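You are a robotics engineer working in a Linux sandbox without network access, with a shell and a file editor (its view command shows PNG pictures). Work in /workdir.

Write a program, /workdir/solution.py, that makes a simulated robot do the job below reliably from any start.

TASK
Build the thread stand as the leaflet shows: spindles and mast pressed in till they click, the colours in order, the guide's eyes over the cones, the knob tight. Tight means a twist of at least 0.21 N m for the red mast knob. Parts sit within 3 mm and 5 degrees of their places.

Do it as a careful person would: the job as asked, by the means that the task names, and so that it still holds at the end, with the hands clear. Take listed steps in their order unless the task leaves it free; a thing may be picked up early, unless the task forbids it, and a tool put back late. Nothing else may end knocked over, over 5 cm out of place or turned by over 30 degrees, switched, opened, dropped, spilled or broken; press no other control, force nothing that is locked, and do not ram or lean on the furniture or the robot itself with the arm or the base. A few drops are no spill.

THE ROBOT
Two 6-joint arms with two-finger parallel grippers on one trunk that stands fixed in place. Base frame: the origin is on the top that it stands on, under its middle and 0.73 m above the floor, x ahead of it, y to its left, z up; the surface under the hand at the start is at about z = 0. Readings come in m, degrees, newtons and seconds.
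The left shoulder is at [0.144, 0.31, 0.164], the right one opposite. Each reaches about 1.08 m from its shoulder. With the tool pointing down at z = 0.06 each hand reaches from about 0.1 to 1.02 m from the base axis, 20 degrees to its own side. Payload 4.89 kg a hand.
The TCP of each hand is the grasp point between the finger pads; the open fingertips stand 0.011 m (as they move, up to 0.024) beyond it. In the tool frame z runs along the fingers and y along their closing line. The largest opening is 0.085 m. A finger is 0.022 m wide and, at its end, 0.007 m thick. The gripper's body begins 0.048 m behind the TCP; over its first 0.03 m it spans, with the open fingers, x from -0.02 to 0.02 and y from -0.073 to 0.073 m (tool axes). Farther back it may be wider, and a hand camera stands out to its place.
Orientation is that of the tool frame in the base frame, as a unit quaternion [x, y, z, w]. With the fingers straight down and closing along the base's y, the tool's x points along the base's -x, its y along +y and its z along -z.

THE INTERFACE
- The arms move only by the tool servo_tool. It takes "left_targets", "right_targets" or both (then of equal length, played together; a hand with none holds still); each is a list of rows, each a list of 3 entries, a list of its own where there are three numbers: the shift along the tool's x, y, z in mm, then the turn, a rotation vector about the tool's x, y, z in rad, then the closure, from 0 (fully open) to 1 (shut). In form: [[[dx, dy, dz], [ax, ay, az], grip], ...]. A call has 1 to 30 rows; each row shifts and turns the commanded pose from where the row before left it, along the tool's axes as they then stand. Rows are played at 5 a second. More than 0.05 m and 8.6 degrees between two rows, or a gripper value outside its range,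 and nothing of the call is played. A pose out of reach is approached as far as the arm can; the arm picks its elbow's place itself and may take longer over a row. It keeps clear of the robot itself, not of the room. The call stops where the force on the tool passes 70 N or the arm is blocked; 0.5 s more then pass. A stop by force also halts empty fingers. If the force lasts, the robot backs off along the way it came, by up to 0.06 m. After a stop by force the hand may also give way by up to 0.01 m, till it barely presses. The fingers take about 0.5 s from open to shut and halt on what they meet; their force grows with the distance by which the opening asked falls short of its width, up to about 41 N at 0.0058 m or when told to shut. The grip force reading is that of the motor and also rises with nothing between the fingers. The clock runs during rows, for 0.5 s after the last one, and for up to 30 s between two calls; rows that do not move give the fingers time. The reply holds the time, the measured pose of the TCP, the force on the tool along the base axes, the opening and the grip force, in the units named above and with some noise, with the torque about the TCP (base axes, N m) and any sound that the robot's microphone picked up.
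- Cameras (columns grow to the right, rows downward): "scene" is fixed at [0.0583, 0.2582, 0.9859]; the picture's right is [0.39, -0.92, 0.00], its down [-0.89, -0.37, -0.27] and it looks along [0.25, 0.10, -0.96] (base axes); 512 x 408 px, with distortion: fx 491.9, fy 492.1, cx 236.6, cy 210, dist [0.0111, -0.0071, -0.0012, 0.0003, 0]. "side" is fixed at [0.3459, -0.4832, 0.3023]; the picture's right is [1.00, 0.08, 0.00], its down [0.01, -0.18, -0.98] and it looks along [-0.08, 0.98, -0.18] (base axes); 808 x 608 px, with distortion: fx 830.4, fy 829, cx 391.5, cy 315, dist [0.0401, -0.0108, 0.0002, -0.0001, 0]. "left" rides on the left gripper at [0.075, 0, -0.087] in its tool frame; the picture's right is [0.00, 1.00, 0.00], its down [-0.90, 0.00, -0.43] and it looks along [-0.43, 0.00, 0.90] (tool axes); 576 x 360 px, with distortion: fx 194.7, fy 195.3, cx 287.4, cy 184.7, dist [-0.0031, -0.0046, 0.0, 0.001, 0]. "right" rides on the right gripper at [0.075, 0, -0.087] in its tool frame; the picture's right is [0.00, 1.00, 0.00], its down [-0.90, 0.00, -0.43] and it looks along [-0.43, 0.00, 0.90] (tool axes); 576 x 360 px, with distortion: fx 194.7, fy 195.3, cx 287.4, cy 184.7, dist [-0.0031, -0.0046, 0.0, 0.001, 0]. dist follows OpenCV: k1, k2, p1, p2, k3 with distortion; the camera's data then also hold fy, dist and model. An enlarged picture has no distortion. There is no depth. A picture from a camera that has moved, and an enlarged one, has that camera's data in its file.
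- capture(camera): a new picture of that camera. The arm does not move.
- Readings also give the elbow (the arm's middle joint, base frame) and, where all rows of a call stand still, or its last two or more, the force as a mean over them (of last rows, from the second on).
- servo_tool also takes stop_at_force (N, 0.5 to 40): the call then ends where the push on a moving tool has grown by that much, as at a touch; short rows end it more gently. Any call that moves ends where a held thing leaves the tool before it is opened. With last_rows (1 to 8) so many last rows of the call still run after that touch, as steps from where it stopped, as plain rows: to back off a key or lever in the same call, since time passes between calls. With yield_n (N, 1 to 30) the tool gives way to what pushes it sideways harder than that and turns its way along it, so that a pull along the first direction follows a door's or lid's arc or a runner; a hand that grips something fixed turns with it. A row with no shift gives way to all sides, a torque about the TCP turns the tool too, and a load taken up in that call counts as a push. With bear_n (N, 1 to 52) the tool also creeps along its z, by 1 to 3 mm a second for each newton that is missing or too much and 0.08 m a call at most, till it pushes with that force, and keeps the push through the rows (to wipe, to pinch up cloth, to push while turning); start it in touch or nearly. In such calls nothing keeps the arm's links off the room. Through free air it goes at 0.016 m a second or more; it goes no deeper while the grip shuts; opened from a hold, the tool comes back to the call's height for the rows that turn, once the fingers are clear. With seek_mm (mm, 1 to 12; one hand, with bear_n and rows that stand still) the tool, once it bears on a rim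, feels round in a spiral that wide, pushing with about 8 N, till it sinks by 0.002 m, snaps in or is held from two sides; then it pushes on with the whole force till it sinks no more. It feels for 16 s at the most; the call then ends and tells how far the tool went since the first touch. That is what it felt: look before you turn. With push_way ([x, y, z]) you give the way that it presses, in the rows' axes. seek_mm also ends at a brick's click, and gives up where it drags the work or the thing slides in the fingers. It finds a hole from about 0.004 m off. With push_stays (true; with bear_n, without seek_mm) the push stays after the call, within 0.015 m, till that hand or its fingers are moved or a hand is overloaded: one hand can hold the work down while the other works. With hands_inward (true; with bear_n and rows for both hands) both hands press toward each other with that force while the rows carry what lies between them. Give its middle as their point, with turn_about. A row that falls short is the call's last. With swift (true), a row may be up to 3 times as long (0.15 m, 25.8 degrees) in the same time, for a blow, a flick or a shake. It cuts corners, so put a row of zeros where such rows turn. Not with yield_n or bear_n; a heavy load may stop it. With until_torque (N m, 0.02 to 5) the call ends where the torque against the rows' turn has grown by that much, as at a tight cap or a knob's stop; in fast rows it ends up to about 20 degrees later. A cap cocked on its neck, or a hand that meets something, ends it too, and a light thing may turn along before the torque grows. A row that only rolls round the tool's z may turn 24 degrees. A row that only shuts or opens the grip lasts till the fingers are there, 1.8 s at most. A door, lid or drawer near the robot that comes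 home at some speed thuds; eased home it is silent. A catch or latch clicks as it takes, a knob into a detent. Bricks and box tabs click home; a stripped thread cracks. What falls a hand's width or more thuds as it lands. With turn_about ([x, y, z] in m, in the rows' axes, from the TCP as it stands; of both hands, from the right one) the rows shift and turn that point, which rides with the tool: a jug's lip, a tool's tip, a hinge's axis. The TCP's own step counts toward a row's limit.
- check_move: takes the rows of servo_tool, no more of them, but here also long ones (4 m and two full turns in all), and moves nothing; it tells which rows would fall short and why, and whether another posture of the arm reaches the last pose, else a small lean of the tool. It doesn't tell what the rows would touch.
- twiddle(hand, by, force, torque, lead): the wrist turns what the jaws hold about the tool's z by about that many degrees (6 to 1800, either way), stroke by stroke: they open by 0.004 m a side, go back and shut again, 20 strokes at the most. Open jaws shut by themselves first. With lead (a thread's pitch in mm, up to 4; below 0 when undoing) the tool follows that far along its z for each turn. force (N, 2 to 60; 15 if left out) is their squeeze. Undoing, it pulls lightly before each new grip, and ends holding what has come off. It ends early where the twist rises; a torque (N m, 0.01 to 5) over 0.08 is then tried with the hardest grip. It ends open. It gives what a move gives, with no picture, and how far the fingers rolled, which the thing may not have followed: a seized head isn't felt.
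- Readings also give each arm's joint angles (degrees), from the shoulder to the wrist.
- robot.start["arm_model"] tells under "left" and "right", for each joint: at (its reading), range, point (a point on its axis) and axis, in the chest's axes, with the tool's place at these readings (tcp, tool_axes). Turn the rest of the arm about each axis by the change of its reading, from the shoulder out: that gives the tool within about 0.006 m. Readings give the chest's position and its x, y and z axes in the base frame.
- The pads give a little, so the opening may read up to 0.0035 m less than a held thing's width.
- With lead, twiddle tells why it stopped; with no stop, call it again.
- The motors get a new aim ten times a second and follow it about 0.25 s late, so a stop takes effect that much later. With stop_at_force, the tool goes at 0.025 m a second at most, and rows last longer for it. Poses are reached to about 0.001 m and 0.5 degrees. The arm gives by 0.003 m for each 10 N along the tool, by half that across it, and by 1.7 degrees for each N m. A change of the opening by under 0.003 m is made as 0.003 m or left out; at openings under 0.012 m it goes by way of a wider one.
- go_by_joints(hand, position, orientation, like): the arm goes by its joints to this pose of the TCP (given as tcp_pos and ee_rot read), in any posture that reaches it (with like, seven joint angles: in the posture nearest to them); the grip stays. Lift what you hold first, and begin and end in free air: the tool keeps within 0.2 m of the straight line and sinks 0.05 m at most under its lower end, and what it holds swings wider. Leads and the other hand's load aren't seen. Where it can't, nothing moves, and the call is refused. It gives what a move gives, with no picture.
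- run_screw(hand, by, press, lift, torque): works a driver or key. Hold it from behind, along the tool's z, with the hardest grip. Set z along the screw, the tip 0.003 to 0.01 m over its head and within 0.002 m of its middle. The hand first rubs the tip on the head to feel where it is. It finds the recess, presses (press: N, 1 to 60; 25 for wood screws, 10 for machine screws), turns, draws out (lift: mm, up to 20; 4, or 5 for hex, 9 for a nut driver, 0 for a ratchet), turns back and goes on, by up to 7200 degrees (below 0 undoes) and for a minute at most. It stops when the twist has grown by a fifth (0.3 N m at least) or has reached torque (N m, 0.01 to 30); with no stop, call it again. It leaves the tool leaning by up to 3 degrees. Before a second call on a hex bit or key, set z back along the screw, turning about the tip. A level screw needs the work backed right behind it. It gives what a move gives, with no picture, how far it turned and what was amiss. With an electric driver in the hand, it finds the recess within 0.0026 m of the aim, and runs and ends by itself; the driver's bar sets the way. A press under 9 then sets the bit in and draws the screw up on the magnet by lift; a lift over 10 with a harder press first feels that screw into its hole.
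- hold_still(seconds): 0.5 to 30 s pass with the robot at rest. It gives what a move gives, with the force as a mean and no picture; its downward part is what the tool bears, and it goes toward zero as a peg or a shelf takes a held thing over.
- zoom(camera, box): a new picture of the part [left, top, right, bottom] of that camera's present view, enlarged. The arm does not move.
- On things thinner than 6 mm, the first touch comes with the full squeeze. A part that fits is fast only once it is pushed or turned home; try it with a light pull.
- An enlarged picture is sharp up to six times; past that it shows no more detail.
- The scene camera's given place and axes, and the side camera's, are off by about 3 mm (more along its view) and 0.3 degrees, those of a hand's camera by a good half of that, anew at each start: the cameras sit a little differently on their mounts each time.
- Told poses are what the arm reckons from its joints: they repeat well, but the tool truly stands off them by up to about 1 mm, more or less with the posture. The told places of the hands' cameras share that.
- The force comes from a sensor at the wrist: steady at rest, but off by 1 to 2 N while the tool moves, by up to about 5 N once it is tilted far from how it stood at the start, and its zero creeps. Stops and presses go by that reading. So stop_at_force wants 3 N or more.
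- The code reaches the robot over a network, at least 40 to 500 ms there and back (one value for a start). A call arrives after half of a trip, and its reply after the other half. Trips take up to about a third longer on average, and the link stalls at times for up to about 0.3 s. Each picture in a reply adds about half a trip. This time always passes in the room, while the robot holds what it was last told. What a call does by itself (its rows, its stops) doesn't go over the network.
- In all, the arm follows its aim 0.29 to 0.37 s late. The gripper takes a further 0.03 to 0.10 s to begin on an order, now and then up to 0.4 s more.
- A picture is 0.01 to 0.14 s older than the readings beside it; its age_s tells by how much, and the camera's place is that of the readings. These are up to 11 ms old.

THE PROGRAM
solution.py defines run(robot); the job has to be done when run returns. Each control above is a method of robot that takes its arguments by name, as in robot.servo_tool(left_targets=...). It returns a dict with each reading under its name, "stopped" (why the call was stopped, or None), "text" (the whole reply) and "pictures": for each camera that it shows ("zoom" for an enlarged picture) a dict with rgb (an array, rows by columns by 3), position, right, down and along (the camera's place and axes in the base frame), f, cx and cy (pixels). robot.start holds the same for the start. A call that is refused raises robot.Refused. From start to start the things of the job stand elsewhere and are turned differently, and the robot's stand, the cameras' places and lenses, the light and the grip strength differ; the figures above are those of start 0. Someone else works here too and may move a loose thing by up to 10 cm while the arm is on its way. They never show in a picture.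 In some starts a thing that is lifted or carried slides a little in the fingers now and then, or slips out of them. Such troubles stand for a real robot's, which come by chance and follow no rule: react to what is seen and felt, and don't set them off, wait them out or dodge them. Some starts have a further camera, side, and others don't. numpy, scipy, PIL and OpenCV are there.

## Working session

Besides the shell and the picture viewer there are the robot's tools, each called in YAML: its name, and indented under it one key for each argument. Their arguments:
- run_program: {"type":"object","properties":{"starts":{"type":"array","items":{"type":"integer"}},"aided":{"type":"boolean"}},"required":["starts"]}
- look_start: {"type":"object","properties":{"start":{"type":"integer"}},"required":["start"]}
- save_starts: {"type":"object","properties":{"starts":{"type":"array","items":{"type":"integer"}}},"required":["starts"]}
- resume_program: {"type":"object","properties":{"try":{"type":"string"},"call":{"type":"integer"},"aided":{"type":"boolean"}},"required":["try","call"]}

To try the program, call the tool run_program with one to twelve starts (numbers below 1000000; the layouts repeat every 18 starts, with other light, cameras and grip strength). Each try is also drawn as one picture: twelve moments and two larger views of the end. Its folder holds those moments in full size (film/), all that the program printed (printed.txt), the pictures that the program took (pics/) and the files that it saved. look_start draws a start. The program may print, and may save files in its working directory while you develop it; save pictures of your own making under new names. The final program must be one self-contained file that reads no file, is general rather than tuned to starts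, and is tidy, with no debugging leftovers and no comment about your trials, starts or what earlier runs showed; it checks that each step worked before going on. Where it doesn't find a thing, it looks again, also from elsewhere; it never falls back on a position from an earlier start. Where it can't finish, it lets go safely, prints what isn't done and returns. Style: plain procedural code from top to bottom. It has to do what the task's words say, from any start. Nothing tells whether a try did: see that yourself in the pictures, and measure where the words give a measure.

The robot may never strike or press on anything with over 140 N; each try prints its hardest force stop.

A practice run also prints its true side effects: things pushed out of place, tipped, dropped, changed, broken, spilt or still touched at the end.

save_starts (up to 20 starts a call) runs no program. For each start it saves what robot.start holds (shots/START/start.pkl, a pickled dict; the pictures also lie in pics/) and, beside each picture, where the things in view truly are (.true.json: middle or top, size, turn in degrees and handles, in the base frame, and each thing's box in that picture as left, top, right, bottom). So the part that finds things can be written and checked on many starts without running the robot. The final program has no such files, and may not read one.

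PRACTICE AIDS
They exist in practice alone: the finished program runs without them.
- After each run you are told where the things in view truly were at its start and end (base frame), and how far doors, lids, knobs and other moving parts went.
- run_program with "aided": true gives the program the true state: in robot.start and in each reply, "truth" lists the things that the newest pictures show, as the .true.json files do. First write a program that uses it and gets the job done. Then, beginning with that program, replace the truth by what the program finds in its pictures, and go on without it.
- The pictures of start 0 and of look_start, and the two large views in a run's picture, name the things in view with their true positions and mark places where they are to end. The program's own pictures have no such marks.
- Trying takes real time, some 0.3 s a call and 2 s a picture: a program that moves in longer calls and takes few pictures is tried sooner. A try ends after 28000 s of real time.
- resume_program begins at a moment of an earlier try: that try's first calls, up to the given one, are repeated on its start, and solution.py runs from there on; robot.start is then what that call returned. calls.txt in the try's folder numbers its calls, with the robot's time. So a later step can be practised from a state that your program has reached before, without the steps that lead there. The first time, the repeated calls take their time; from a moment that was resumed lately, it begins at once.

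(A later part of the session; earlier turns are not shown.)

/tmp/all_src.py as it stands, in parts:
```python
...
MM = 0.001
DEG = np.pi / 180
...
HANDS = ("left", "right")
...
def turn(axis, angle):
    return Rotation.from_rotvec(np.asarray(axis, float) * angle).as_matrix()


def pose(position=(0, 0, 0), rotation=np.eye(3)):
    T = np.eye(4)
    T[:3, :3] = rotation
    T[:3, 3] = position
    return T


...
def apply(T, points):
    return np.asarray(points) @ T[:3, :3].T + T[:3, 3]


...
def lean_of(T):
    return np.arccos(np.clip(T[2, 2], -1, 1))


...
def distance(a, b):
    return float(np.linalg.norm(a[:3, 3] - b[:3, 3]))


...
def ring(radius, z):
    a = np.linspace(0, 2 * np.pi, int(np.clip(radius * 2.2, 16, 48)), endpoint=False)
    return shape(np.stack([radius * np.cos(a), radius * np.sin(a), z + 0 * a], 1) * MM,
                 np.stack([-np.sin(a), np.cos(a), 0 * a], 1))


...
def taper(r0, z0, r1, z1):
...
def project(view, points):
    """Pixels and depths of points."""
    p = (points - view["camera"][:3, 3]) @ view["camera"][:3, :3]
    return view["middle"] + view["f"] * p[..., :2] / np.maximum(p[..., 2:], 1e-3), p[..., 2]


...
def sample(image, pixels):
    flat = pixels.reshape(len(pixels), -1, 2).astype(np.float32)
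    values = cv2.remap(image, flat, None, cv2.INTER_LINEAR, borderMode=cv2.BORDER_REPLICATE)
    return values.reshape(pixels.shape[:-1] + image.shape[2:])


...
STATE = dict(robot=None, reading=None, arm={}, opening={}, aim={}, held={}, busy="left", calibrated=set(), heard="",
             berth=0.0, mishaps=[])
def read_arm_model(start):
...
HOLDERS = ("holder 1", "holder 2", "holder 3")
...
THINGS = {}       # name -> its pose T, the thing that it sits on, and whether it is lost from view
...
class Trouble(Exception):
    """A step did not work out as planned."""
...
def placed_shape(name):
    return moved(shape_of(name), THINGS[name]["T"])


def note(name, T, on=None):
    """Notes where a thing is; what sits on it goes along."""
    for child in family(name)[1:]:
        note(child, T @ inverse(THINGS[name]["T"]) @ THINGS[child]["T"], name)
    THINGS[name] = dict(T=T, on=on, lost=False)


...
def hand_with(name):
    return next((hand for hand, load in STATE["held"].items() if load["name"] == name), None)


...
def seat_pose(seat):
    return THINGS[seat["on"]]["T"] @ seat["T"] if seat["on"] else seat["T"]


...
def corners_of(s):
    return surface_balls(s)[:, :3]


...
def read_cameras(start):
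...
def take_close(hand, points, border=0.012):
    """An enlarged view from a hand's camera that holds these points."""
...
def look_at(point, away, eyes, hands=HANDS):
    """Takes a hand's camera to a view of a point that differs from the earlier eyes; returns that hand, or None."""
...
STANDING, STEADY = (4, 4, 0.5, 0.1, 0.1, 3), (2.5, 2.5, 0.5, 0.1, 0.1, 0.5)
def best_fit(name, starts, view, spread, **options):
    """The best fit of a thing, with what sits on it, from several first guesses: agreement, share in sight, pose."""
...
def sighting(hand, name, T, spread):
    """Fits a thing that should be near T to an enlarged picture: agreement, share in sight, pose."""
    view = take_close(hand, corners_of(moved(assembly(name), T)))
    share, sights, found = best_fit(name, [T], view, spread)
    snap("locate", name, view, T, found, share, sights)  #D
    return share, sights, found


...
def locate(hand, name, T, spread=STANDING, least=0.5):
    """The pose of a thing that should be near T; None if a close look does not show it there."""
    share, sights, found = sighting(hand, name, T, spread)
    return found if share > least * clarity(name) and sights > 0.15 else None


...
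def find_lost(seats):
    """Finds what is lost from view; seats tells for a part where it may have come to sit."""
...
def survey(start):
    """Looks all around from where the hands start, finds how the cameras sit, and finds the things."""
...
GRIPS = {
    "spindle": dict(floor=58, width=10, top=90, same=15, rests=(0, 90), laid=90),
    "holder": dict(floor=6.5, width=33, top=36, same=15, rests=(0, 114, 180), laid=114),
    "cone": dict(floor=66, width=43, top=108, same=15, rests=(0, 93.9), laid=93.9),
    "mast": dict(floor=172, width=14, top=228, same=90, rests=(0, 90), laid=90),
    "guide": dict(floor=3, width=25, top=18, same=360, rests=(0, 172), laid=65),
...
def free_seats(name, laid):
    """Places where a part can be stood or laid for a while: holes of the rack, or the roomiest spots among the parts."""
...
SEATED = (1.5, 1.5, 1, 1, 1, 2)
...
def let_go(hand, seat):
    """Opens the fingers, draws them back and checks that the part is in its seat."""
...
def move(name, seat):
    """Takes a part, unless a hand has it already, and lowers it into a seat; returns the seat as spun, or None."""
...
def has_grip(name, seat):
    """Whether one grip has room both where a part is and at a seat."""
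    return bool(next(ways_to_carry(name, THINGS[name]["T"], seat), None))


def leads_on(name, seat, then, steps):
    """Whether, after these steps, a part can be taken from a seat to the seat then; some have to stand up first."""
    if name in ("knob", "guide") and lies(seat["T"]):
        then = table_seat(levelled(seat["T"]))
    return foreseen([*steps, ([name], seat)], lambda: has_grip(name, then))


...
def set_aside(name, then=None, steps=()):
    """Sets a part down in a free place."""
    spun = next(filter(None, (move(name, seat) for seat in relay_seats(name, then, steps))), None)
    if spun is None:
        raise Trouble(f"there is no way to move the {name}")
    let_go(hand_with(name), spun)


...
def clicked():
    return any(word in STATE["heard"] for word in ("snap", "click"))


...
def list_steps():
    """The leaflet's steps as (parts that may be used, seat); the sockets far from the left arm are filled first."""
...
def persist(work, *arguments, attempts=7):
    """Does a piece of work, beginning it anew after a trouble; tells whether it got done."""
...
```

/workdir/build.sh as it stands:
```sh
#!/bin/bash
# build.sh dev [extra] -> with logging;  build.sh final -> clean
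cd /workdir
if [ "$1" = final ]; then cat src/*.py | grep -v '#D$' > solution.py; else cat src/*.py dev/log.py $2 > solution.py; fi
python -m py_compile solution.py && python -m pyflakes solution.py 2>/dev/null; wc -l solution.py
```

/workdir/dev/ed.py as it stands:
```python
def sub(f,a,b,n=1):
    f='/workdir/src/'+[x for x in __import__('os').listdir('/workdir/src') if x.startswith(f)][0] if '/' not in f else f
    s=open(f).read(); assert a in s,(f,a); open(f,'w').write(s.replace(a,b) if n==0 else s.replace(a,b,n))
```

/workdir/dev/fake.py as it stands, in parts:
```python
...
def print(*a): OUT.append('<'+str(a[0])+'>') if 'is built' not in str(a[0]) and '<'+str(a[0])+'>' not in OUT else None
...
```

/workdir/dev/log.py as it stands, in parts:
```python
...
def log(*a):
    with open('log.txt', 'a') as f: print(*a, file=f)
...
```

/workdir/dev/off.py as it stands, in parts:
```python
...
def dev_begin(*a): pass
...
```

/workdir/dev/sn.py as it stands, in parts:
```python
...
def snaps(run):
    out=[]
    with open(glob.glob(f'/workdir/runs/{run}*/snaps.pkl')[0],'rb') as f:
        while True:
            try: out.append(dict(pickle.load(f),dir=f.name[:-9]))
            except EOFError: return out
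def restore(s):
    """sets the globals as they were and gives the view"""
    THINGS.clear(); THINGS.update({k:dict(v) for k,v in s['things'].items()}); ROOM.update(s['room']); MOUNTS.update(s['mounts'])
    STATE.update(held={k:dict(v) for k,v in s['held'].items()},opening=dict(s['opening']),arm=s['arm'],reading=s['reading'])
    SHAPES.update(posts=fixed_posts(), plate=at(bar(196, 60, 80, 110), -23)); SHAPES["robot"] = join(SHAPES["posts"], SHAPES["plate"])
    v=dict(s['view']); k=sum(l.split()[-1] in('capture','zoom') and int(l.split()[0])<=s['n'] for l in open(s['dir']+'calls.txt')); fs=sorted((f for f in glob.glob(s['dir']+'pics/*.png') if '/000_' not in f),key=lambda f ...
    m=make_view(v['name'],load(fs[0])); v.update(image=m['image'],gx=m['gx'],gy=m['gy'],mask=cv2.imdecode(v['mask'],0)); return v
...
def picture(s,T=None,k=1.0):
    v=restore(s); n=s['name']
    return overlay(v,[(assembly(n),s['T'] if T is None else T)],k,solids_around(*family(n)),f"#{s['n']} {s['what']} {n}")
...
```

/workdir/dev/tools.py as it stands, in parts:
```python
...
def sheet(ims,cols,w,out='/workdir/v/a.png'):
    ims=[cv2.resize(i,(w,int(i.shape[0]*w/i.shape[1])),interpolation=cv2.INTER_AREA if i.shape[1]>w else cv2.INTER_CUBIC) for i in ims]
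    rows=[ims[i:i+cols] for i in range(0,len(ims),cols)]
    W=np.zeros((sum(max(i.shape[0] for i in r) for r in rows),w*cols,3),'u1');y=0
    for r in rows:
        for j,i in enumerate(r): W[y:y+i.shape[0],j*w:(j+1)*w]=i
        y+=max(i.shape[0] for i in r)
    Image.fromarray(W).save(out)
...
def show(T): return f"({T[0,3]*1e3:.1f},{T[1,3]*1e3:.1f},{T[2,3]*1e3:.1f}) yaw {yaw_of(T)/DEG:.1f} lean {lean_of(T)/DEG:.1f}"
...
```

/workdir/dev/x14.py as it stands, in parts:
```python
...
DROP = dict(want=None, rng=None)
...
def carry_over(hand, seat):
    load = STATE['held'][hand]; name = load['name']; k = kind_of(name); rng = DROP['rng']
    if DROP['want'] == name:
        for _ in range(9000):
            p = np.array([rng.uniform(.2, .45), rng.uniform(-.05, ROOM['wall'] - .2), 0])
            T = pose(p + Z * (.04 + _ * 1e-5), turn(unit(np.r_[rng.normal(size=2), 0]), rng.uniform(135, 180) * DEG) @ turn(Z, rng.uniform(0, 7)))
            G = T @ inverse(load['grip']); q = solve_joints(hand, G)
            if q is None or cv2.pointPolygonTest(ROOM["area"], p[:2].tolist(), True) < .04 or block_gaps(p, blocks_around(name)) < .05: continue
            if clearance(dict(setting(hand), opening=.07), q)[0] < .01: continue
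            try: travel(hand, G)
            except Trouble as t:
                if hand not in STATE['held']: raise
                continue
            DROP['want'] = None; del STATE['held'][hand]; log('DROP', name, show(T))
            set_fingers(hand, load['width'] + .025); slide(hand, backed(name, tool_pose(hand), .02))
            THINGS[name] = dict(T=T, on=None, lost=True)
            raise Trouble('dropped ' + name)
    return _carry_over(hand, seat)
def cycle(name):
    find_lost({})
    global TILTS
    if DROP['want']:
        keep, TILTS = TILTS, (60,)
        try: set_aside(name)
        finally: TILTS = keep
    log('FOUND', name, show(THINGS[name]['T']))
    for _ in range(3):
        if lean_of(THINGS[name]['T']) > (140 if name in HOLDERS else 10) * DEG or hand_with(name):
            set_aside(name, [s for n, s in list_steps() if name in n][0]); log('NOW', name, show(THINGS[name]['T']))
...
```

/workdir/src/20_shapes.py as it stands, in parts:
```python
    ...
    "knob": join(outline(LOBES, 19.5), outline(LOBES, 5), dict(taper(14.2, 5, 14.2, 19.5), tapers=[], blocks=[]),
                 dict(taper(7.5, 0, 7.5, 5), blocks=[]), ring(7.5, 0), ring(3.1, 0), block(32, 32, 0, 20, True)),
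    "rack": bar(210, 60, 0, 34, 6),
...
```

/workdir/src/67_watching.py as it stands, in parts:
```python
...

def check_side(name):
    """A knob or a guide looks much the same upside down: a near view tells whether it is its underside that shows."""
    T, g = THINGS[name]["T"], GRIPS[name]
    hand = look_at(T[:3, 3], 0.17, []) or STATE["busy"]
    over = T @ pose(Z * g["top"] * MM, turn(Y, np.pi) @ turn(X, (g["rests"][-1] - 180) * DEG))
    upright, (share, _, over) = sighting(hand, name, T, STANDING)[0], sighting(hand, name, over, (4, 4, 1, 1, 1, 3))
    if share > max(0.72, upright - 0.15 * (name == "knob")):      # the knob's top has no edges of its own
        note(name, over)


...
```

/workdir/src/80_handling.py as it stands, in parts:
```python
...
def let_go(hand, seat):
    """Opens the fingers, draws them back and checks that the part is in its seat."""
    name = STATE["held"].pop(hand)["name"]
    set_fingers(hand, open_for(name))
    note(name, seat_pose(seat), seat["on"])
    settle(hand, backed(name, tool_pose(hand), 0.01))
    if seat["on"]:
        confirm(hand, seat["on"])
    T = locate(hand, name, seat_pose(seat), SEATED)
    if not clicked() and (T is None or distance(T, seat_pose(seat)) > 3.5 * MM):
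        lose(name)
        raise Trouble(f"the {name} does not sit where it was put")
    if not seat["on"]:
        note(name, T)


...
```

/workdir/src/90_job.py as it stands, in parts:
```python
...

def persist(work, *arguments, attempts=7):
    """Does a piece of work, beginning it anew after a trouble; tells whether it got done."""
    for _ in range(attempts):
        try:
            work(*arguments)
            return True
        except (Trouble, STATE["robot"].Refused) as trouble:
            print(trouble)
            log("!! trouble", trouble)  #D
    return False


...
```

```bash
cd /workdir && cat > /tmp/t5.py <<'E'
exec(open('/workdir/dev/sn.py').read())
S=[s for s in snaps('030_start56') if s['n'] in (80,82,83) ]
ims=[picture(s) for s in S]+[restore(s)['image'].clip(0,255).astype('u1') for s in S]
sheet(ims,3,480)
E
python /tmp/t5.py; cat src/30_vision.py | sed -n 1,175p
```

```text
# ---------------------------------------------------------------- fitting shapes to pictures

MOUNTS = {}       # camera -> correction of its told pose, in its own axes


def make_view(name, picture):
    """A picture without distortion, with its camera's pose."""
    rgb, f, middle = picture["rgb"], picture["f"], np.array([picture["cx"], picture["cy"]])
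    if "dist" in picture:
        lens = np.array([[f, 0, middle[0]], [0, picture.get("fy", f), middle[1]], [0, 0, 1]])
        ideal = np.array([[f, 0, middle[0]], [0, f, middle[1]], [0, 0, 1]])
        maps = cv2.initUndistortRectifyMap(lens, np.array(picture["dist"]), None, ideal, rgb.shape[1::-1], 5)
        rgb = cv2.remap(rgb, *maps, cv2.INTER_CUBIC, borderMode=cv2.BORDER_REPLICATE)
    axes = np.stack([picture["right"], picture["down"], picture["along"]], 1)
    told = pose(picture["position"], Rotation.from_matrix(axes).as_matrix())
    image = cv2.GaussianBlur(rgb.astype(np.float32), (0, 0), 0.7)
    gx, gy = cv2.Scharr(image, -1, 1, 0) / 32, cv2.Scharr(image, -1, 0, 1) / 32
    grain = float(np.median(np.sqrt((gx ** 2 + gy ** 2).sum(2))))
    return dict(name=name, image=image, gx=gx, gy=gy, grain=max(grain, 0.8), f=f, middle=middle, told=told,
                camera=told @ MOUNTS.setdefault(name, np.eye(4)), size=np.array(rgb.shape[1::-1]), hiders=[], mask=None)


def project(view, points):
    """Pixels and depths of points."""
    p = (points - view["camera"][:3, 3]) @ view["camera"][:3, :3]
    return view["middle"] + view["f"] * p[..., :2] / np.maximum(p[..., 2:], 1e-3), p[..., 2]


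def unproject(view, pixels, height):
    """Where the rays through pixels meet a level plane."""
    pixels = np.asarray(pixels, float)
    rays = np.concatenate([(pixels - view["middle"]) / view["f"], np.ones(pixels.shape[:-1] + (1,))], -1)
    rays = rays @ view["camera"][:3, :3].T
    eye = view["camera"][:3, 3]
    return eye + rays * ((height - eye[2]) / np.minimum(rays[..., 2:], -1e-3))


def sample(image, pixels):
    flat = pixels.reshape(len(pixels), -1, 2).astype(np.float32)
    values = cv2.remap(image, flat, None, cv2.INTER_LINEAR, borderMode=cv2.BORDER_REPLICATE)
    return values.reshape(pixels.shape[:-1] + image.shape[2:])


def hidden(points, eye, solids):
    """Which points cannot be seen from the eye because of these solids."""
    out = np.zeros(len(points), bool)
    for normals, offsets in solids:
        start = points @ normals.T - (offsets - 0.25 * MM)
        end = eye @ normals.T - (offsets - 0.25 * MM)
        with np.errstate(divide="ignore", invalid="ignore"):
            cross = start / (start - end)
        enter = np.where(start > 0, np.where(end > 0, 2, cross), 0).max(1)
        leave = np.where(end > 0, np.where(start > 0, -1, cross), 1).min(1)
        out |= enter < leave
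    return out


def in_sight(view, points, solids=()):
    pixels, depth = project(view, points)
    seen = (depth > 0.02) & (pixels > 3).all(1) & (pixels < view["size"] - 4).all(1)
    if view["mask"] is not None:
        seen[seen] = view["mask"][pixels[seen, 1].astype(int), pixels[seen, 0].astype(int)] == 0
    seen[seen] = ~hidden(points[seen], view["camera"][:3, 3], list(solids) + view["hiders"])
    return seen


def edges_of(s, eye):
    """Edge points and directions of a shape, with the outlines of its tapers as seen from the eye."""
    points, tangents = [s["points"]], [s["tangents"]]
    for a, ra, b, rb in s["tapers"]:
        length = np.linalg.norm(b - a)
        axis, slope = (b - a) / length, (ra - rb) / length
        along = (eye - a) @ axis
        across = eye - a - along * axis
        cosine = (ra - slope * along) / max(np.linalg.norm(across), 1e-6)
        if abs(cosine) < 0.98:
            n = max(1, int(length / (3 * MM)))
            for sign in (-1, 1):
                out = cosine * unit(across) + sign * np.sqrt(1 - cosine ** 2) * np.cross(axis, unit(across))
                run = b + rb * out - a - ra * out
                points.append(a + ra * out + np.outer((np.arange(n) + 0.5) / n, run))
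                tangents.append(np.tile(unit(run), (n, 1)))
    return np.vstack(points), np.vstack(tangents)


def visible_edges(view, s, others=()):
    """Visible edge points of a placed shape, their directions, and their share of what could be in view."""
    eye = view["camera"][:3, 3]
    points, tangents = edges_of(s, eye)
    facing = ~hidden(points, eye, s["solids"]) & (np.abs((unit(points - eye) * tangents).sum(1)) < 0.97)
    points, tangents = points[facing], tangents[facing]
    seen = in_sight(view, points, others)
    return points[seen], tangents[seen], seen.mean() if len(seen) else 0.0


def edge_pixels(view, points, tangents):
    """Pixels, normals in the picture, and pixels per metre of edge points."""
    pixels, depth = project(view, points)
    way = unit(project(view, points + 1e-4 * tangents)[0] - pixels)
    return pixels, np.stack([way[:, 1], -way[:, 0]], 1), view["f"] / depth


def seek_edges(view, pixels, normals, reach):
    """For each pixel, the offset along its normal to the likeliest edge within reach, and that edge's strength."""
    steps = np.arange(-np.ceil(reach) - 1, np.ceil(reach) + 1.1, 0.5 if reach < 6 else 1.0)
    ways = np.stack([-normals[:, 1], normals[:, 0]], 1)
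    slope = 0
    for aside in (-1.5, 0, 1.5):
        spots = (pixels + aside * ways)[:, None] + steps[:, None] * normals[:, None]
        slope = slope + (sample(view["gx"], spots) * normals[:, None, :1]
                         + sample(view["gy"], spots) * normals[:, None, 1:]) / 3
    power = np.linalg.norm(slope, axis=2) / view["grain"]
    before, here, after = power[:, :-2], power[:, 1:-1], power[:, 2:]
    peaks = np.where((here >= before) & (here > after), here, 0)
    best = (peaks / (peaks + 4) * np.exp(-0.7 * (steps[1:-1] / reach) ** 2)).argmax(1)
    a, b, c = (v[np.arange(len(best)), best] for v in (before, here, after))
    offsets = steps[1:-1][best] + (steps[1] - steps[0]) * np.clip(0.5 * (a - c) / np.minimum(a - 2 * b + c, -1e-6), -1, 1)
    return offsets, peaks[np.arange(len(best)), best]


def edge_terms(view, points, tangents, reach):
    """Weighted equations that pull edge points onto the picture's edges: a gradient per point and a misfit."""
    pixels, normals, scale = edge_pixels(view, points, tangents)
    reach = max(reach * float(np.median(scale)), 2.0)
    offsets, power = seek_edges(view, pixels, normals, reach)
    weights = np.clip((power - 1.2) / 3, 0, 1) * np.maximum(1 - (offsets / (reach + 0.5)) ** 2, 0) ** 2
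    inside = np.concatenate([normals, -((pixels - view["middle"]) * normals).sum(1, keepdims=True) / view["f"]], 1)
    gradients = scale[:, None] * inside @ view["camera"][:3, :3].T
    noise = np.hypot(max(1.5, reach / 2), 0.4 * MM * scale)
    return gradients * (np.sqrt(weights) / noise)[:, None], offsets * np.sqrt(weights) / noise


def twisted(T, twist):
    return pose(T[:3, 3] + twist[:3], turn(twist[3:], 1) @ T[:3, :3])


def twist_between(A, B):
    return np.r_[B[:3, 3] - A[:3, 3], rotvec(B[:3, :3] @ A[:3, :3].T)]


def stiffness(spread):
    return np.diag(1 / (np.reshape(spread, (-1, 6)) * np.repeat([MM, DEG], 3)).ravel() ** 2)


def fit(s, T, views, spread, reaches=(3, 2, 1.2, 0.8, 0.6), others=(), axes=np.eye(3), pivot=(0, 0, 0)):
    """Moves a shape from pose T till its edges lie on those of the views.

    spread says how far the pivot may shift along, and the shape turn about, each of the axes (mm and degrees).
    """
    s, T = at(s, *-np.array(pivot) / MM), T @ pose(pivot)
    frame = np.kron(np.eye(2), axes)
    prior = frame @ stiffness(spread) @ frame.T
    first = T
    for reach in reaches:
        placed = moved(s, T)
        edges = [(view, apply(inverse(T), p), t @ T[:3, :3])
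                 for view in views for p, t, _ in [visible_edges(view, placed, others)] if len(p)]
        for _ in range(3):
            H, g = prior, -prior @ twist_between(first, T)
            for view, points, tangents in edges:
                points = apply(T, points)
                gradients, misfit = edge_terms(view, points, tangents @ T[:3, :3].T, reach * MM)
                J = np.hstack([gradients, np.cross(points - T[:3, 3], gradients)])
                H, g = H + J.T @ J, g + J.T @ misfit
            T = twisted(T, np.linalg.solve(H, g))
    return T @ pose(-np.array(pivot))


def agreement(s, T, views, others=()):
    """How well the views show a shape at T (0 to 1), and how many full sights of it they amount to."""
    total = weight = sights = 0.0
    for view in views:
        points, tangents, share = visible_edges(view, moved(s, T), others)
```

View /workdir/v/a.png

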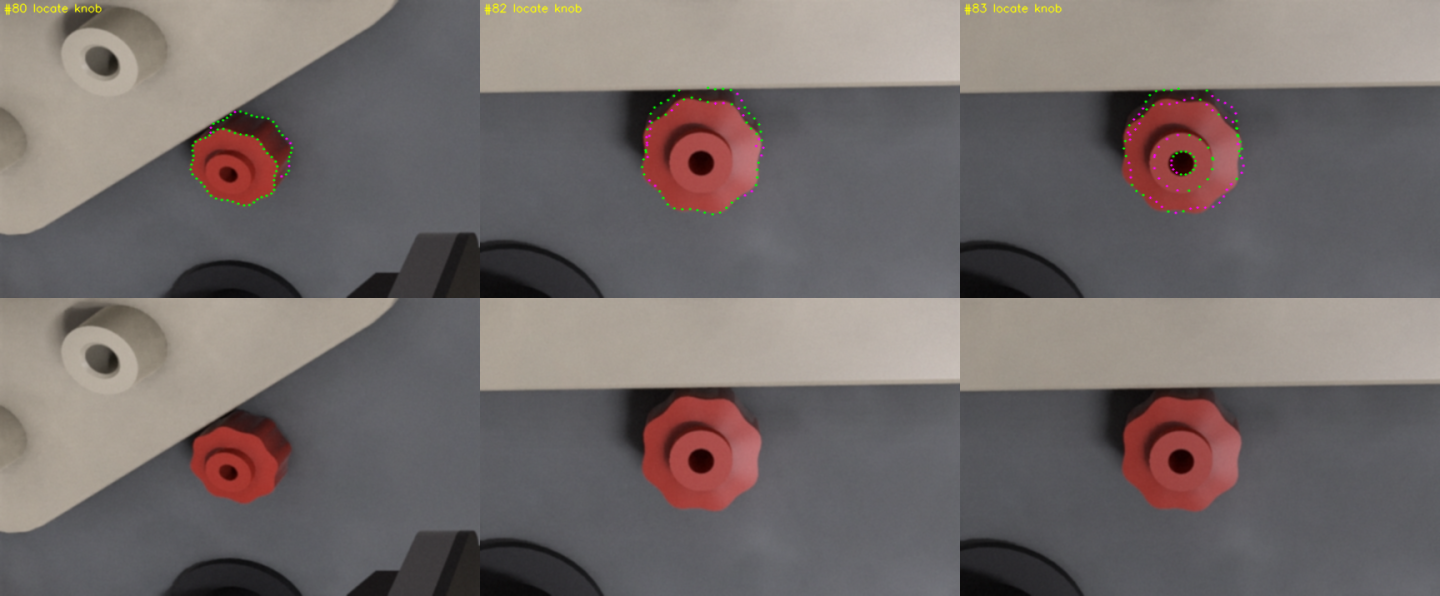

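```bash
cd /workdir && python - <<'E'
exec(open('dev/ed.py').read())
sub('67','''def check_side(name):
    """A knob or a guide looks much the same upside down: a near view tells whether it is its underside that shows."""
    T, g = THINGS[name]["T"], GRIPS[name]
    hand = look_at(T[:3, 3], 0.17, []) or STATE["busy"]
    over = T @ pose(Z * g["top"] * MM, turn(Y, np.pi) @ turn(X, (g["rests"][-1] - 180) * DEG))
    upright, (share, _, over) = sighting(hand, name, T, STANDING)[0], sighting(hand, name, over, (4, 4, 1, 1, 1, 3))
    if share > max(0.72, upright - 0.15 * (name == "knob")):      # the knob's top has no edges of its own
        note(name, over)
''','''def shows_hole(view, T):
    """Whether the upper face of the knob at T has a dark hole in its middle, as its underside has."""
    face = apply(T, np.array([(x, y, 20) for x, y in product(range(-7, 8), repeat=2)]) * MM)
    red = sample(view["image"], project(view, face)[0][:, None])[:, 0, 0]
    return np.percentile(red, 5) < 0.45 * np.median(red)


def check_side(name):
    """A knob or a guide looks much the same upside down: a near view tells whether it is its underside that shows."""
    T, g = THINGS[name]["T"], GRIPS[name]
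    view = take_close(look_at(T[:3, 3], 0.17, []) or STATE["busy"], corners_of(placed_shape(name)))
    over = T @ pose(Z * g["top"] * MM, turn(Y, np.pi) @ turn(X, (g["rests"][-1] - 180) * DEG))
    for _ in range(2):
        share, _, over = best_fit(name, [over], view, (4, 4, 1, 1, 1, 5))
    if shows_hole(view, T) if name == "knob" else share > max(0.72, best_fit(name, [T], view, STANDING)[0]):
        note(name, over)
''')
E
./build.sh dev; cat > /tmp/t6.py <<'E'
exec(open('/workdir/dev/sn.py').read())
for run in sorted(glob.glob('/workdir/runs/029*')+glob.glob('/workdir/runs/030*')):
  for s in snaps(run.split('/')[-1]):
    if s['name']=='knob' and s['what']=='locate' and lean_of(s['T'])<.2:
        v=restore(s); T=s['T0']
        face = apply(T, np.array([(x, y, 20) for x, y in product(range(-7, 8), repeat=2)]) * MM)
        red = sample(v["image"], project(v, face)[0][:, None])[:, 0, 0]
        over=T @ pose(Z * 20 * MM, turn(Y, np.pi)); sh=[]
        if shows_hole(v,T):
          for _ in range(2):
            share, _, over = best_fit('knob', [over], v, (4, 4, 1, 1, 1, 5)); sh.append(round(share,2))
        print(run[-11:],s['n'],round(float(np.percentile(red,5)/np.median(red)),2),*([sh,np.round(over[:3,3]*1000,1)] if sh else []),end=' | ')
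E
python /tmp/t6.py
```

```text
2269 solution.py
029_start56 33 0.95 | 029_start56 35 0.76 | 029_start56 46 0.3 [np.float64(0.94), np.float64(0.95)] [93.7 -4.4 21.2] | 029_start56 48 0.18 [np.float64(0.8), np.float64(0.84)] [93.1 -4.4 24.3] | 029_start67 33 0.97 | 029_start67 35 0.92 | 029_start67 47 0.82 | 029_start67 51 0.97 | 029_start67 55 0.97 | 029_start67 59 0.96 | 029_start67 87 0.96 | 029_start67 92 0.97 | 029_start67 94 0.94 | 029_start67 106 0.66 | 029_start67 110 0.71 | 029_start67 114 0.71 | 029_start67 121 0.69 | 029_start67 125 0.68 | 029_start67 129 0.73 | 029_start67 142 0.77 | 029_start67 161 0.65 | 029_start67 209 0.68 | 029_start67 214 0.74 | 029_start67 219 0.72 | 029_start67 223 0.74 | 029_start67 228 0.71 | 029_start67 232 0.68 | 029_start67 264 0.67 | 029_start67 312 0.7 | 029_start67 317 0.75 | 029_start67 322 0.76 | 029_start67 326 0.7 | 029_start67 331 0.68 | 029_start67 335 0.67 | 029_start67 367 0.66 | 029_start67 415 0.69 | 029_start67 420 0.73 | 029_start67 425 0.75 | 029_start67 429 0.75 | 029_start67 434 0.69 | 029_start67 438 0.69 | 029_start67 470 0.65 | 030_start56 33 0.95 | 030_start56 35 0.81 | 030_start56 49 0.94 | 030_start56 64 0.96 | 030_start56 66 0.96 | 030_start56 80 0.44 [np.float64(0.45), np.float64(0.93)] [221.2 244.2  21.1] | 030_start56 82 0.22 [np.float64(0.51), np.float64(0.89)] [221.8 245.4  22.1] | 030_start56 88 0.28 [np.float64(0.33), np.float64(0.27)] [223.2 238.9  20.5] | 030_start56 89 0.3 [np.float64(0.92), np.float64(0.96)] [220.8 245.6  24.3] | 030_start56 91 0.35 [np.float64(0.99), np.float64(0.99)] [220.3 245.8  23.7] | 030_start56 106 0.33 [np.float64(0.99), np.float64(0.98)] [170.3 180.5  23.6] | 030_start56 111 0.32 [np.float64(0.95), np.float64(0.95)] [172.8 179.5  21.6] | 030_start56 112 0.33 [np.float64(0.94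), np.float64(0.94)] [172.8 179.5  21.5] | 030_start56 114 0.26 [np.float64(0.44), np.float64(0.4)] [175.9 175.6  20.9] | 030_start56 130 0.87 | 030_start56 134 0.74 | 030_start56 138 0.41 [np.float64(0.39), np.float64(0.38)] [496.8 207.   20. ] | 030_start56 182 0.94 | 030_start56 186 0.84 | 030_start56 190 0.85 | 030_start56 194 0.39 [np.float64(0.31), np.float64(0.32)] [416.6 453.   20. ] | 030_start67 33 0.97 | 030_start67 35 0.93 | 030_start67 49 0.77 | 030_start67 53 0.97 | 030_start67 55 0.95 | 030_start67 69 0.95 | 030_start67 118 0.9 | 030_start67 120 0.86 | 030_start67 135 0.86 | 
```

```bash
cd /workdir && python - <<'E'
exec(open('dev/ed.py').read())
sub('67','0.45 * np.median(red)','0.55 * np.median(red)')
sub('20','dict(taper(7.5, 0, 7.5, 5), blocks=[]), ring(7.5, 0), ring(3.1, 0)','dict(taper(8, 0, 8, 5), blocks=[]), ring(8, 0), ring(3.2, 0)')
sub('67','''    for _ in range(2):
        share, _, over''','''    for _ in range(3):
        share, _, over''')
E
./build.sh dev; sed -i "s/range(2):/range(3):/; s/        print(run/        if sh: print(run/; s/round(share,2)/round(float(share),2)/" /tmp/t6.py; python /tmp/t6.py; grep -n LOBES src/20_shapes.py | head -1
```

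```text
2269 solution.py
029_start56 46 0.3 [0.95, 0.96, 0.96] [93.8 -4.4 21.7] | 029_start56 48 0.18 [0.84, 0.85, 0.84] [93.1 -4.5 24.7] | 030_start56 80 0.44 [0.96, 0.95, 0.95] [221.3 243.7  21.7] | 030_start56 82 0.22 [0.72, 0.9, 0.91] [222.  245.4  22.8] | 030_start56 88 0.28 [0.32, 0.31, 0.29] [223.  238.6  20.7] | 030_start56 89 0.3 [0.96, 0.96, 0.96] [220.8 245.6  24.5] | 030_start56 91 0.35 [0.98, 0.98, 0.99] [220.5 245.9  23.4] | 030_start56 106 0.33 [0.99, 0.99, 0.99] [170.5 180.6  23.3] | 030_start56 111 0.32 [0.93, 0.94, 0.94] [172.8 179.4  21.8] | 030_start56 112 0.33 [0.93, 0.94, 0.94] [172.8 179.4  21.7] | 030_start56 114 0.26 [0.4, 0.43, 0.45] [175.8 174.8  21.5] | 030_start56 138 0.41 [0.39, 0.38, 0.43] [496.5 207.9  20. ] | 030_start56 194 0.39 [0.3, 0.31, 0.31] [416.1 452.4  19.7] | 14:LOBES = [tuple((15 + 0.85 * np.cos(8 * a)) * np.array([np.cos(a), np.sin(a)])) for a in np.arange(48) * np.pi / 24]
```

```bash
cd /workdir && python - <<'E'
exec(open('dev/ed.py').read())
sub('67','(4, 4, 1, 1, 1, 5))','(4, 4, 0.2, 0.5, 0.5, 5))')
s=open('dev/x14.py').read()
head=s[:s.index('def cycle(name):')].replace('rng.uniform(135, 180)','rng.uniform(155, 180)').replace('(.04 + _ * 1e-5)',"(GRIPS[k]['top'] * MM + .012 + _ * 6e-6)")
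open('dev/x14.py','w').write(head+'''_stances = stances
def stances(name, start, goal):
    return [(0, t, 0) for t in ((115, 90) if name in HOLDERS else (135, 115))] if DROP['want'] else _stances(name, start, goal)
def lay(name):
    find_lost({})
    seats = (s for s in free_seats(name, True) if has_grip(name, s) and (DROP['want'] or leads_on(name, s, list_steps()[3][1], ())))
    spun = next(filter(None, (move(name, seat) for seat in islice(seats, 6))), None)
    if not spun: raise Trouble('cannot lay')
    let_go(hand_with(name), spun)
def cycle(name):
    find_lost({})
    log('FOUND', name, show(THINGS[name]['T']))
    for _ in range(3):
        if lean_of(THINGS[name]['T']) > (140 if name in HOLDERS else 10) * DEG or hand_with(name):
            set_aside(name, [s for n, s in list_steps() if name in n][0]); log('NOW', name, show(THINGS[name]['T']))
def run(robot):
    dev_begin(robot)
    STATE.update(robot=robot, reading=robot.start, opening={hand: 0.085 for hand in HANDS})
    read_arm_model(robot.start); read_cameras(robot.start); survey(robot.start)
    DROP['rng'] = np.random.default_rng(int(robot.start['pictures']['scene']['position'][0] * 1e5) % 1000)
    bad = set()
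    persist(set_aside, 'knob', attempts=1)
    for name in ['knob', 'holder 1', 'knob', 'holder 2']:
        if name in bad: continue
        log('== step', name)
        persist(lay, name, attempts=1)
        DROP['want'] = name; persist(lay, name, attempts=1); DROP['want'] = None
        ok = persist(cycle, name, attempts=3); log('RESULT', name, ok, show(THINGS[name]['T']))
        if not ok: bad.add(name)
        if STATE['held']: break
        for n in [n for n, t in THINGS.items() if t['lost']]: del THINGS[n]; bad.add(n)
    persist(withdraw, attempts=2)
    print('failed', bad)
''')
E
./build.sh dev dev/x14.py
```

```text
2324 solution.py
```

run_program:
  starts: [31,20]
  aided: true

```text
start 31: the program ran to its end; ended at 356 s after 190 calls; force stops 0; side effects: none; picture: runs/031_start31/film.png
truly, at the start (base frame, m): thread stand base middle [0.21, 0.263, 0.021], turned -11.0 degrees; black cone holder middle [0.347, -0.017, 0.018], turned -8.0 degrees; pink thread cone middle [0.512, -0.03, 0.054], turned -98.0 degrees; black cone holder middle [0.293, 0.08, 0.018], turned -58.0 degrees; cream thread cone middle [0.161, 0.019, 0.054], turned 34.0 degrees; black cone holder middle [0.395, 0.095, 0.018], turned -98.0 degrees; teal thread cone middle [0.106, 0.124, 0.054], turned 10.0 degrees; white thread guide middle [0.432, 0.278, 0.009], turned -75.0 degrees; steel spindle middle [0.201, 0.498, 0.055], turned -105.0 degrees; steel spindle middle [0.249, 0.485, 0.055], turned -105.0 degrees; steel spindle middle [0.297, 0.472, 0.055], turned -105.0 degrees; square mast middle [0.348, 0.459, 0.124], turned -105.0 degrees; red mast knob middle [0.47, 0.459, 0.01], turned 92.0 degrees; red drum middle [0.425, -0.15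, 0.026], turned -90.0 degrees; blue tape roll middle [0.29, -0.15, 0.024], turned -90.0 degrees; spindle block middle [0.273, 0.478, 0.017], turned -105.0 degrees
truly, at the end (base frame, m): thread stand base middle [0.21, 0.263, 0.021], turned -11.0 degrees; black cone holder middle [0.347, -0.017, 0.018], turned -8.0 degrees; pink thread cone middle [0.512, -0.03, 0.054], turned -98.0 degrees; black cone holder middle [0.276, 0.075, 0.02], turned 24.0 degrees; cream thread cone middle [0.161, 0.019, 0.054], turned 34.0 degrees; black cone holder middle [0.467, 0.09, 0.018], turned -101.0 degrees; teal thread cone middle [0.106, 0.124, 0.054], turned 10.0 degrees; white thread guide middle [0.432, 0.278, 0.009], turned -75.0 degrees; steel spindle middle [0.201, 0.498, 0.055], turned -105.0 degrees; steel spindle middle [0.249, 0.485, 0.055], turned -105.0 degrees; steel spindle middle [0.297, 0.472, 0.055], turned -105.0 degrees; square mast middle [0.348, 0.459, 0.124], turned -105.0 degrees; red mast knob middle [0.24, 0.39, 0.01], turned 131.0 degrees; thread stand leaflet middle [0.622, 0.264, 0.133], turned -91.0 degrees; spindle block middle [0.273, 0.478, 0.017], turned -105.0 degrees; blue tape roll middle [0.29, -0.15, 0.024], turned -90.0 degrees
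cannot lay
the holder 1 is not where it was
cannot lay
cannot lay
the fingers met something on the way to the holder 2
failed set()

start 20: the program ran to its end; ended at 825 s after 413 calls; force stops 0; side effects: none; picture: runs/031_start20/film.png
truly, at the start (base frame, m): thread stand base middle [0.301, 0.244, 0.021], turned -89.0 degrees; black cone holder middle [0.307, 0.03, 0.018], turned -79.0 degrees; pink thread cone middle [0.47, -0.005, 0.054], turned 168.0 degrees; black cone holder middle [0.163, 0.301, 0.018], turned -111.0 degrees; cream thread cone middle [0.122, 0.09, 0.054], turned -78.0 degrees; black cone holder middle [0.461, 0.101, 0.018], turned -78.0 degrees; teal thread cone middle [0.301, -0.061, 0.054], turned 0.0 degrees; white thread guide middle [0.441, 0.247, 0.009], turned -82.0 degrees; steel spindle middle [0.198, 0.425, 0.055], turned -98.0 degrees; steel spindle middle [0.248, 0.417, 0.055], turned -98.0 degrees; steel spindle middle [0.297, 0.41, 0.055], turned -98.0 degrees; square mast middle [0.349, 0.402, 0.124], turned -98.0 degrees; red mast knob middle [0.474, 0.505, 0.01], turned 108.0 degrees; spindle block middle [0.272, 0.414, 0.017], turned -98.0 degrees; red drum middle [0.425, -0.15, 0.026], turned -90.0 degrees; thread stand leaflet middle [0.618, 0.259, 0.133], turned -91.0 degrees
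truly, at the end (base frame, m): thread stand base middle [0.301, 0.244, 0.021], turned -89.0 degrees; black cone holder middle [0.24, 0.044, 0.02], turned 73.0 degrees; pink thread cone middle [0.47, -0.005, 0.054], turned 168.0 degrees; black cone holder middle [0.163, 0.301, 0.018], turned -111.0 degrees; cream thread cone middle [0.122, 0.09, 0.054], turned -78.0 degrees; black cone holder middle [0.461, 0.101, 0.018], turned -78.0 degrees; teal thread cone middle [0.301, -0.062, 0.054], turned 0.0 degrees; white thread guide middle [0.441, 0.247, 0.009], turned -82.0 degrees; steel spindle middle [0.198, 0.425, 0.055], turned -98.0 degrees; steel spindle middle [0.248, 0.417, 0.055], turned -98.0 degrees; steel spindle middle [0.297, 0.41, 0.055], turned -98.0 degrees; square mast middle [0.349, 0.402, 0.124], turned -98.0 degrees; red mast knob middle [0.169, 0.181, 0.01], turned 23.0 degrees; blue tape roll middle [0.29, -0.15, 0.024], turned -90.0 degrees; red drum middle [0.425, -0.15, 0.026], turned -90.0 degrees; spindle block middle [0.272, 0.414, 0.017], turned -98.0 degrees
the knob is not between the fingers
the knob does not sit where it was put
dropped knob
the knob does not sit where it was put
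cannot lay
cannot lay
dropped knob
the holder 2 is not between the fingers
cannot lay
the fingers did not close on the holder 2 as they should
the holder 2 does not sit where it was put
failed set()
```

```bash
cd /workdir && for s in 31 20; do echo "--- $s"; grep -E "== step|DROP|FOUND|NOW|RESULT|TRUE (red mast|black cone|white thread)|  fallen|  way|trouble" runs/031_start$s/log.txt | uniq | sed 's/True, True, True, True//; s/^ *//; s/TRUE [a-z ]*/T /' | cut -c1-120 | awk '!(/fallen/ && ++n>12)' | head -120; done
```

```text
--- 31
way knob right tilt 15 []
T [0.471, 0.459, 0.05] 93.0 0
T [0.239, 0.389, 0.044] 116.0 0
T [0.24, 0.39, 0.012] 116.0 1
== step knob
way knob right tilt 45 []
T [0.24, 0.39, 0.049] 116.0 0
T [0.204, 0.11, 0.123] -102.0 91
T [0.204, 0.11, 0.049] -102.0 91
T [0.204, 0.11, 0.018] -102.0 91
T [0.204, 0.11, 0.015] -101.0 90
!! trouble cannot lay
FOUND knob (195.4,109.4,15.1) y-101.0 l90.0
way knob right tilt 60 []
T [0.203, 0.107, 0.014] -101.0 90
T [0.202, 0.108, 0.052] -101.0 90
T [0.239, 0.389, 0.144] 132.0 2
NOW knob (240.8,389.9,0.3) y64.5 l0.4
RESULT knob True (240.8,389.9,0.3) y64.5 l0.4
== step holder 1
way holder 1 left tilt 65 []
T [0.467, 0.09, 0.018] -101.0 0
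!! trouble the holder 1 is not where it was
!! trouble cannot lay
FOUND holder 1 (467.2,89.5,-0.1) y0.0 l0.0
RESULT holder 1 True (467.2,89.5,-0.1) y0.0 l0.0
== step knob
way knob right tilt 45 []
!! trouble cannot lay
FOUND knob (196.4,112.8,15.2) y-101.1 l89.8
way knob right tilt 45 []
T [0.203, 0.111, 0.053] -101.0 90
T [0.239, 0.391, 0.116] 131.0 1
NOW knob (241.4,390.4,1.4) y63.4 l0.3
RESULT knob True (241.4,390.4,1.4) y63.4 l0.3
== step holder 2
way holder 2 right tilt 65 []
T [0.293, 0.079, 0.058] -58.0 0
T [0.275, 0.075, 0.055] 25.0 114
T [0.275, 0.075, 0.022] 25.0 114
T [0.275, 0.075, 0.019] 25.0 114
way holder 2 right tilt 115 []
!! trouble the fingers met something on the way to the holder 2
FOUND holder 2 (270.2,90.7,27.5) y-3.7 l114.4
RESULT holder 2 True (270.2,90.7,27.5) y-3.7 l114.4
--- 20
way knob right tilt 30 []
T [0.474, 0.504, 0.05] 108.0 0
T [0.213, 0.158, 0.01] -53.0 179
!! trouble the knob is not between the fingers
== step knob
way knob right tilt 150 []
T [0.212, 0.158, 0.05] -53.0 180
T [0.17, 0.181, 0.187] 70.0 93
T [0.169, 0.182, 0.049] 61.0 90
T [0.169, 0.181, 0.017] 61.0 90
T [0.167, 0.178, 0.014] 60.0 90
!! trouble the knob does not sit where it was put
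fallen knob 0.83 [167.0, 177.0, 15.0] l90 -> 0.79 [167.0, 177.0, 15.0] l90
way knob left tilt 115 []
T [0.166, 0.178, 0.053] 61.0 90
T [0.225, 0.087, 0.025] -32.0 165
DROP knob (224.3,85.6,34.8) y96.3 l164.4
T [0.242, 0.09, 0.01] -33.0 180
!! trouble dropped knob
FOUND knob (242.8,89.5,20.5) y169.3 l179.8
way knob left tilt 135 []
T [0.241, 0.09, 0.049] -33.0 180
!! trouble the knob does not sit where it was put
fallen knob 0.83 [167.0, 176.0, 15.0] l90 -> 0.84 [167.0, 176.0, 15.0] l90
FOUND knob (175.9,171.5,15.1) y-119.6 l90.1
way knob right tilt 60 [False, True, True, True]
way knob right tilt 115 []
T [0.17, 0.214, 0.05] -179.0 90
T [0.171, 0.215, 0.018] -179.0 90
T [0.17, 0.215, 0.015] -179.0 90
NOW knob (169.9,224.7,16.5) y1.0 l90.5
way knob left tilt 60 []
T [0.17, 0.215, 0.053] -179.0 90
T [0.168, 0.181, 0.043] -22.0 0
T [0.169, 0.181, 0.012] -22.0 0
NOW knob (169.9,179.8,0.4) y-134.5 l0.4
RESULT knob True (169.9,179.8,0.4) y-134.5 l0.4
== step holder 1
!! trouble cannot lay
FOUND holder 1 (461.3,100.9,-0.0) y0.0 l0.0
RESULT holder 1 True (461.3,100.9,-0.0) y0.0 l0.0
== step knob
way knob left tilt 65 []
T [0.169, 0.181, 0.05] -22.0 0
T [0.166, 0.214, 0.014] 178.0 90
way knob right tilt 115 []
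T [0.166, 0.214, 0.055] 179.0 90
T [0.372, 0.106, 0.147] 45.0 162
T [0.372, 0.106, 0.038] 45.0 162
DROP knob (373.6,104.1,47.9) y173.8 l162.1
T [0.393, 0.119, 0.014] 69.0 90
!! trouble dropped knob
fallen knob 0.81 [393.0, 120.0, 16.0] l90 -> 0.74 [393.0, 119.0, 15.0] l90
FOUND knob (402.3,115.4,15.4) y-112.3 l89.9
way knob left tilt 60 []
T [0.393, 0.119, 0.053] 68.0 90
T [0.169, 0.182, 0.046] 23.0 1
NOW knob (170.4,180.4,0.4) y-134.8 l0.4
RESULT knob True (170.4,180.4,0.4) y-134.8 l0.4
== step holder 2
way holder 2 left tilt 65 []
T [0.307, 0.03, 0.058] -79.0 0
!! trouble the holder 2 is not between the fingers
fallen holder 2 0.87 [251.0, 45.0, 18.0] l180 -> 0.78 [251.0, 45.0, 18.0] l180
!! trouble cannot lay
FOUND holder 2 (250.9,45.3,36.3) y115.8 l180.0
way holder 2 left tilt 120 []
T [0.245, 0.043, 0.028] 64.0 169
T [0.251, 0.049, 0.018] 83.0 180
!! trouble the fingers did not close on the holder 2 as they should
fallen holder 2 0.84 [251.0, 49.0, 18.0] l180 -> 0.83 [252.0, 49.0, 19.0] l180
FOUND holder 2 (251.6,48.6,36.6) y-161.2 l179.8
way holder 2 right tilt 120 []
T [0.25, 0.049, 0.059] 83.0 180
T [0.24, 0.039, 0.054] 71.0 114
T [0.24, 0.04, 0.023] 71.0 114
T [0.24, 0.04, 0.019] 71.0 114
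T [0.24, 0.044, 0.02] 73.0 114
!! trouble the holder 2 does not sit where it was put
fallen holder 2 0.76 [241.0, 44.0, 20.0] l114 -> 0.81 [240.0, 44.0, 20.0] l114
FOUND holder 2 (224.0,45.4,27.2) y85.0 l114.2
RESULT holder 2 True (224.0,45.4,27.2) y85.0 l114.2
```

```bash
cd /workdir && python - <<'E'
exec(open('dev/ed.py').read())
sub('80','''    T = locate(hand, name, seat_pose(seat), SEATED)
    if not clicked() and (T is None or distance(T, seat_pose(seat)) > 3.5 * MM):''','''    T = locate(hand, name, seat_pose(seat), SEATED if seat["on"] else STANDING)
    if not clicked() and (T is None or seat["on"] and distance(T, seat_pose(seat)) > 3.5 * MM):''')
sub('90','attempts=7','attempts=9')
E
./build.sh dev; grep -n 'STATE\["heard"\]' src/*
```

```text
2269 solution.py
src/50_paths.py:156:    STATE["heard"] += " ".join(row for row in reply["text"].splitlines() if row.startswith("heard"))
src/85_fastening.py:9:    return any(word in STATE["heard"] for word in ("snap", "click"))
src/90_job.py:42:        STATE["heard"] = ""
```

```bash
cd /workdir && python - <<'E'
exec(open('dev/ed.py').read())
sub('80','''    if not clicked() and (T is None or seat["on"] and distance(T, seat_pose(seat)) > 3.5 * MM):''','''    amiss = T is None or seat["on"] and distance(T, seat_pose(seat)) > 3.5 * MM
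    if amiss and not (seat["on"] == "base" and clicked()):''')
E
./build.sh dev; rm -rf keep/src_032; cp -r src keep/src_032; cat dev/sum.py
```

```text
2270 solution.py
"""compact summary of a run's logs: python dev/sum.py 019"""
import sys,glob,re,ast,numpy as np
for d in sorted(glob.glob(f'/workdir/runs/{sys.argv[1]}*')):
    try: L=open(d+'/log.txt').read().split('\n')
    except FileNotFoundError: print(d,'no log'); continue
    out=[]; nb=0; n=0; low=1
    for l in L:
        m=re.match(r'\s+#(\d+) t(\d+)',l)
        if m:
            n=m[1]; t=m[2]
            if "'bear_n': 4}" in l: nb+=1
            if 'leant on' in l: out.append(f'LEANT#{n}')
            if 'heard' in l and 'snap' not in l: out.append(re.search(r"heard[^']*",l)[0]+f'#{n}')
            if 'heard: snap' in l: out.append('*'+(re.search(r"'bear_n': (\d+)",l)[1] if 'bear_n' in l else ''))
            if 'left the tool' in l: out.append(f'LEFT#{n}')
        elif l.startswith('== step'): out.append('|'+l[8:10]+l[-1]*l[-1].isdigit())
        elif l.startswith('  way') and 'False' not in l: w=re.search(r'(left|right) tilt (-?\d+)',l); out.append(w[1][0].upper()+w[2])
        elif l.startswith('!!'): out.append(f'!!#{n}[{l[11:70]}]')
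        elif l.startswith('  fallen'): out.append('F'+re.sub(r'\.0\b|np.float64| ','',l[9:].split(' ',1)[1] if 0 else l[9:])[:75]+f'#{n}')
        elif 'HELD' in l:
            v=ast.literal_eval(re.search(r'\[.*\]',l)[0]); a,b=re.search(r'true (\S+) believed (\S+)',l).groups()
            if np.abs(v).max()>2.5 or abs(float(a)-float(b))>2: out.append(f'held{[int(x) for x in v]}t{a}/{b}'.replace(' ',''))
        elif l.startswith('  slid'): sl=l
        elif l.startswith('  accept'): out.append('SLID'+l[8:])
        elif l.startswith('  lowered'):
            h=float(l.split()[-1])
            if not -1.5<h<2.5: out.append(f'low{h:.0f}')
        elif l.startswith('  felt'): out.append(f'felt{float(l.split()[-1]):.0f}x{nb}'); nb=0
        elif l.startswith('  twist'): out.append('tq'+re.search(r'(-?[\d.]+)\]',l)[1])
        elif l.startswith('  tip') and float(re.search(r' a(\S+) s',l)[1])<.7: out.append('tip'+re.search(r' a(\S+) s',l)[1]+re.search(r'd(\[[^,]*,[^,]*)',l)[1].replace(' ','')+']')
        m=re.match(r'  (locate|grip) #(\d+) (.*) a([\d.]+) s([\d.]+)',l)
        if m and (.62 if m[1]=='grip' else .35)*0+.4<float(m[4])<.62: out.append(f'{m[1][0]}#{m[2]}:{m[3][:4]}{m[4][1:]}/{m[5][:3]}')
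    P=open(d+'/printed.txt').read().strip().split('\n')[-1][:60]
    print(d.split('/')[-1][4:],f't{t}',' '.join(out).replace(' |','|')[:int(sys.argv[2]) if len(sys.argv)>2 else 900],'=>',P)
```

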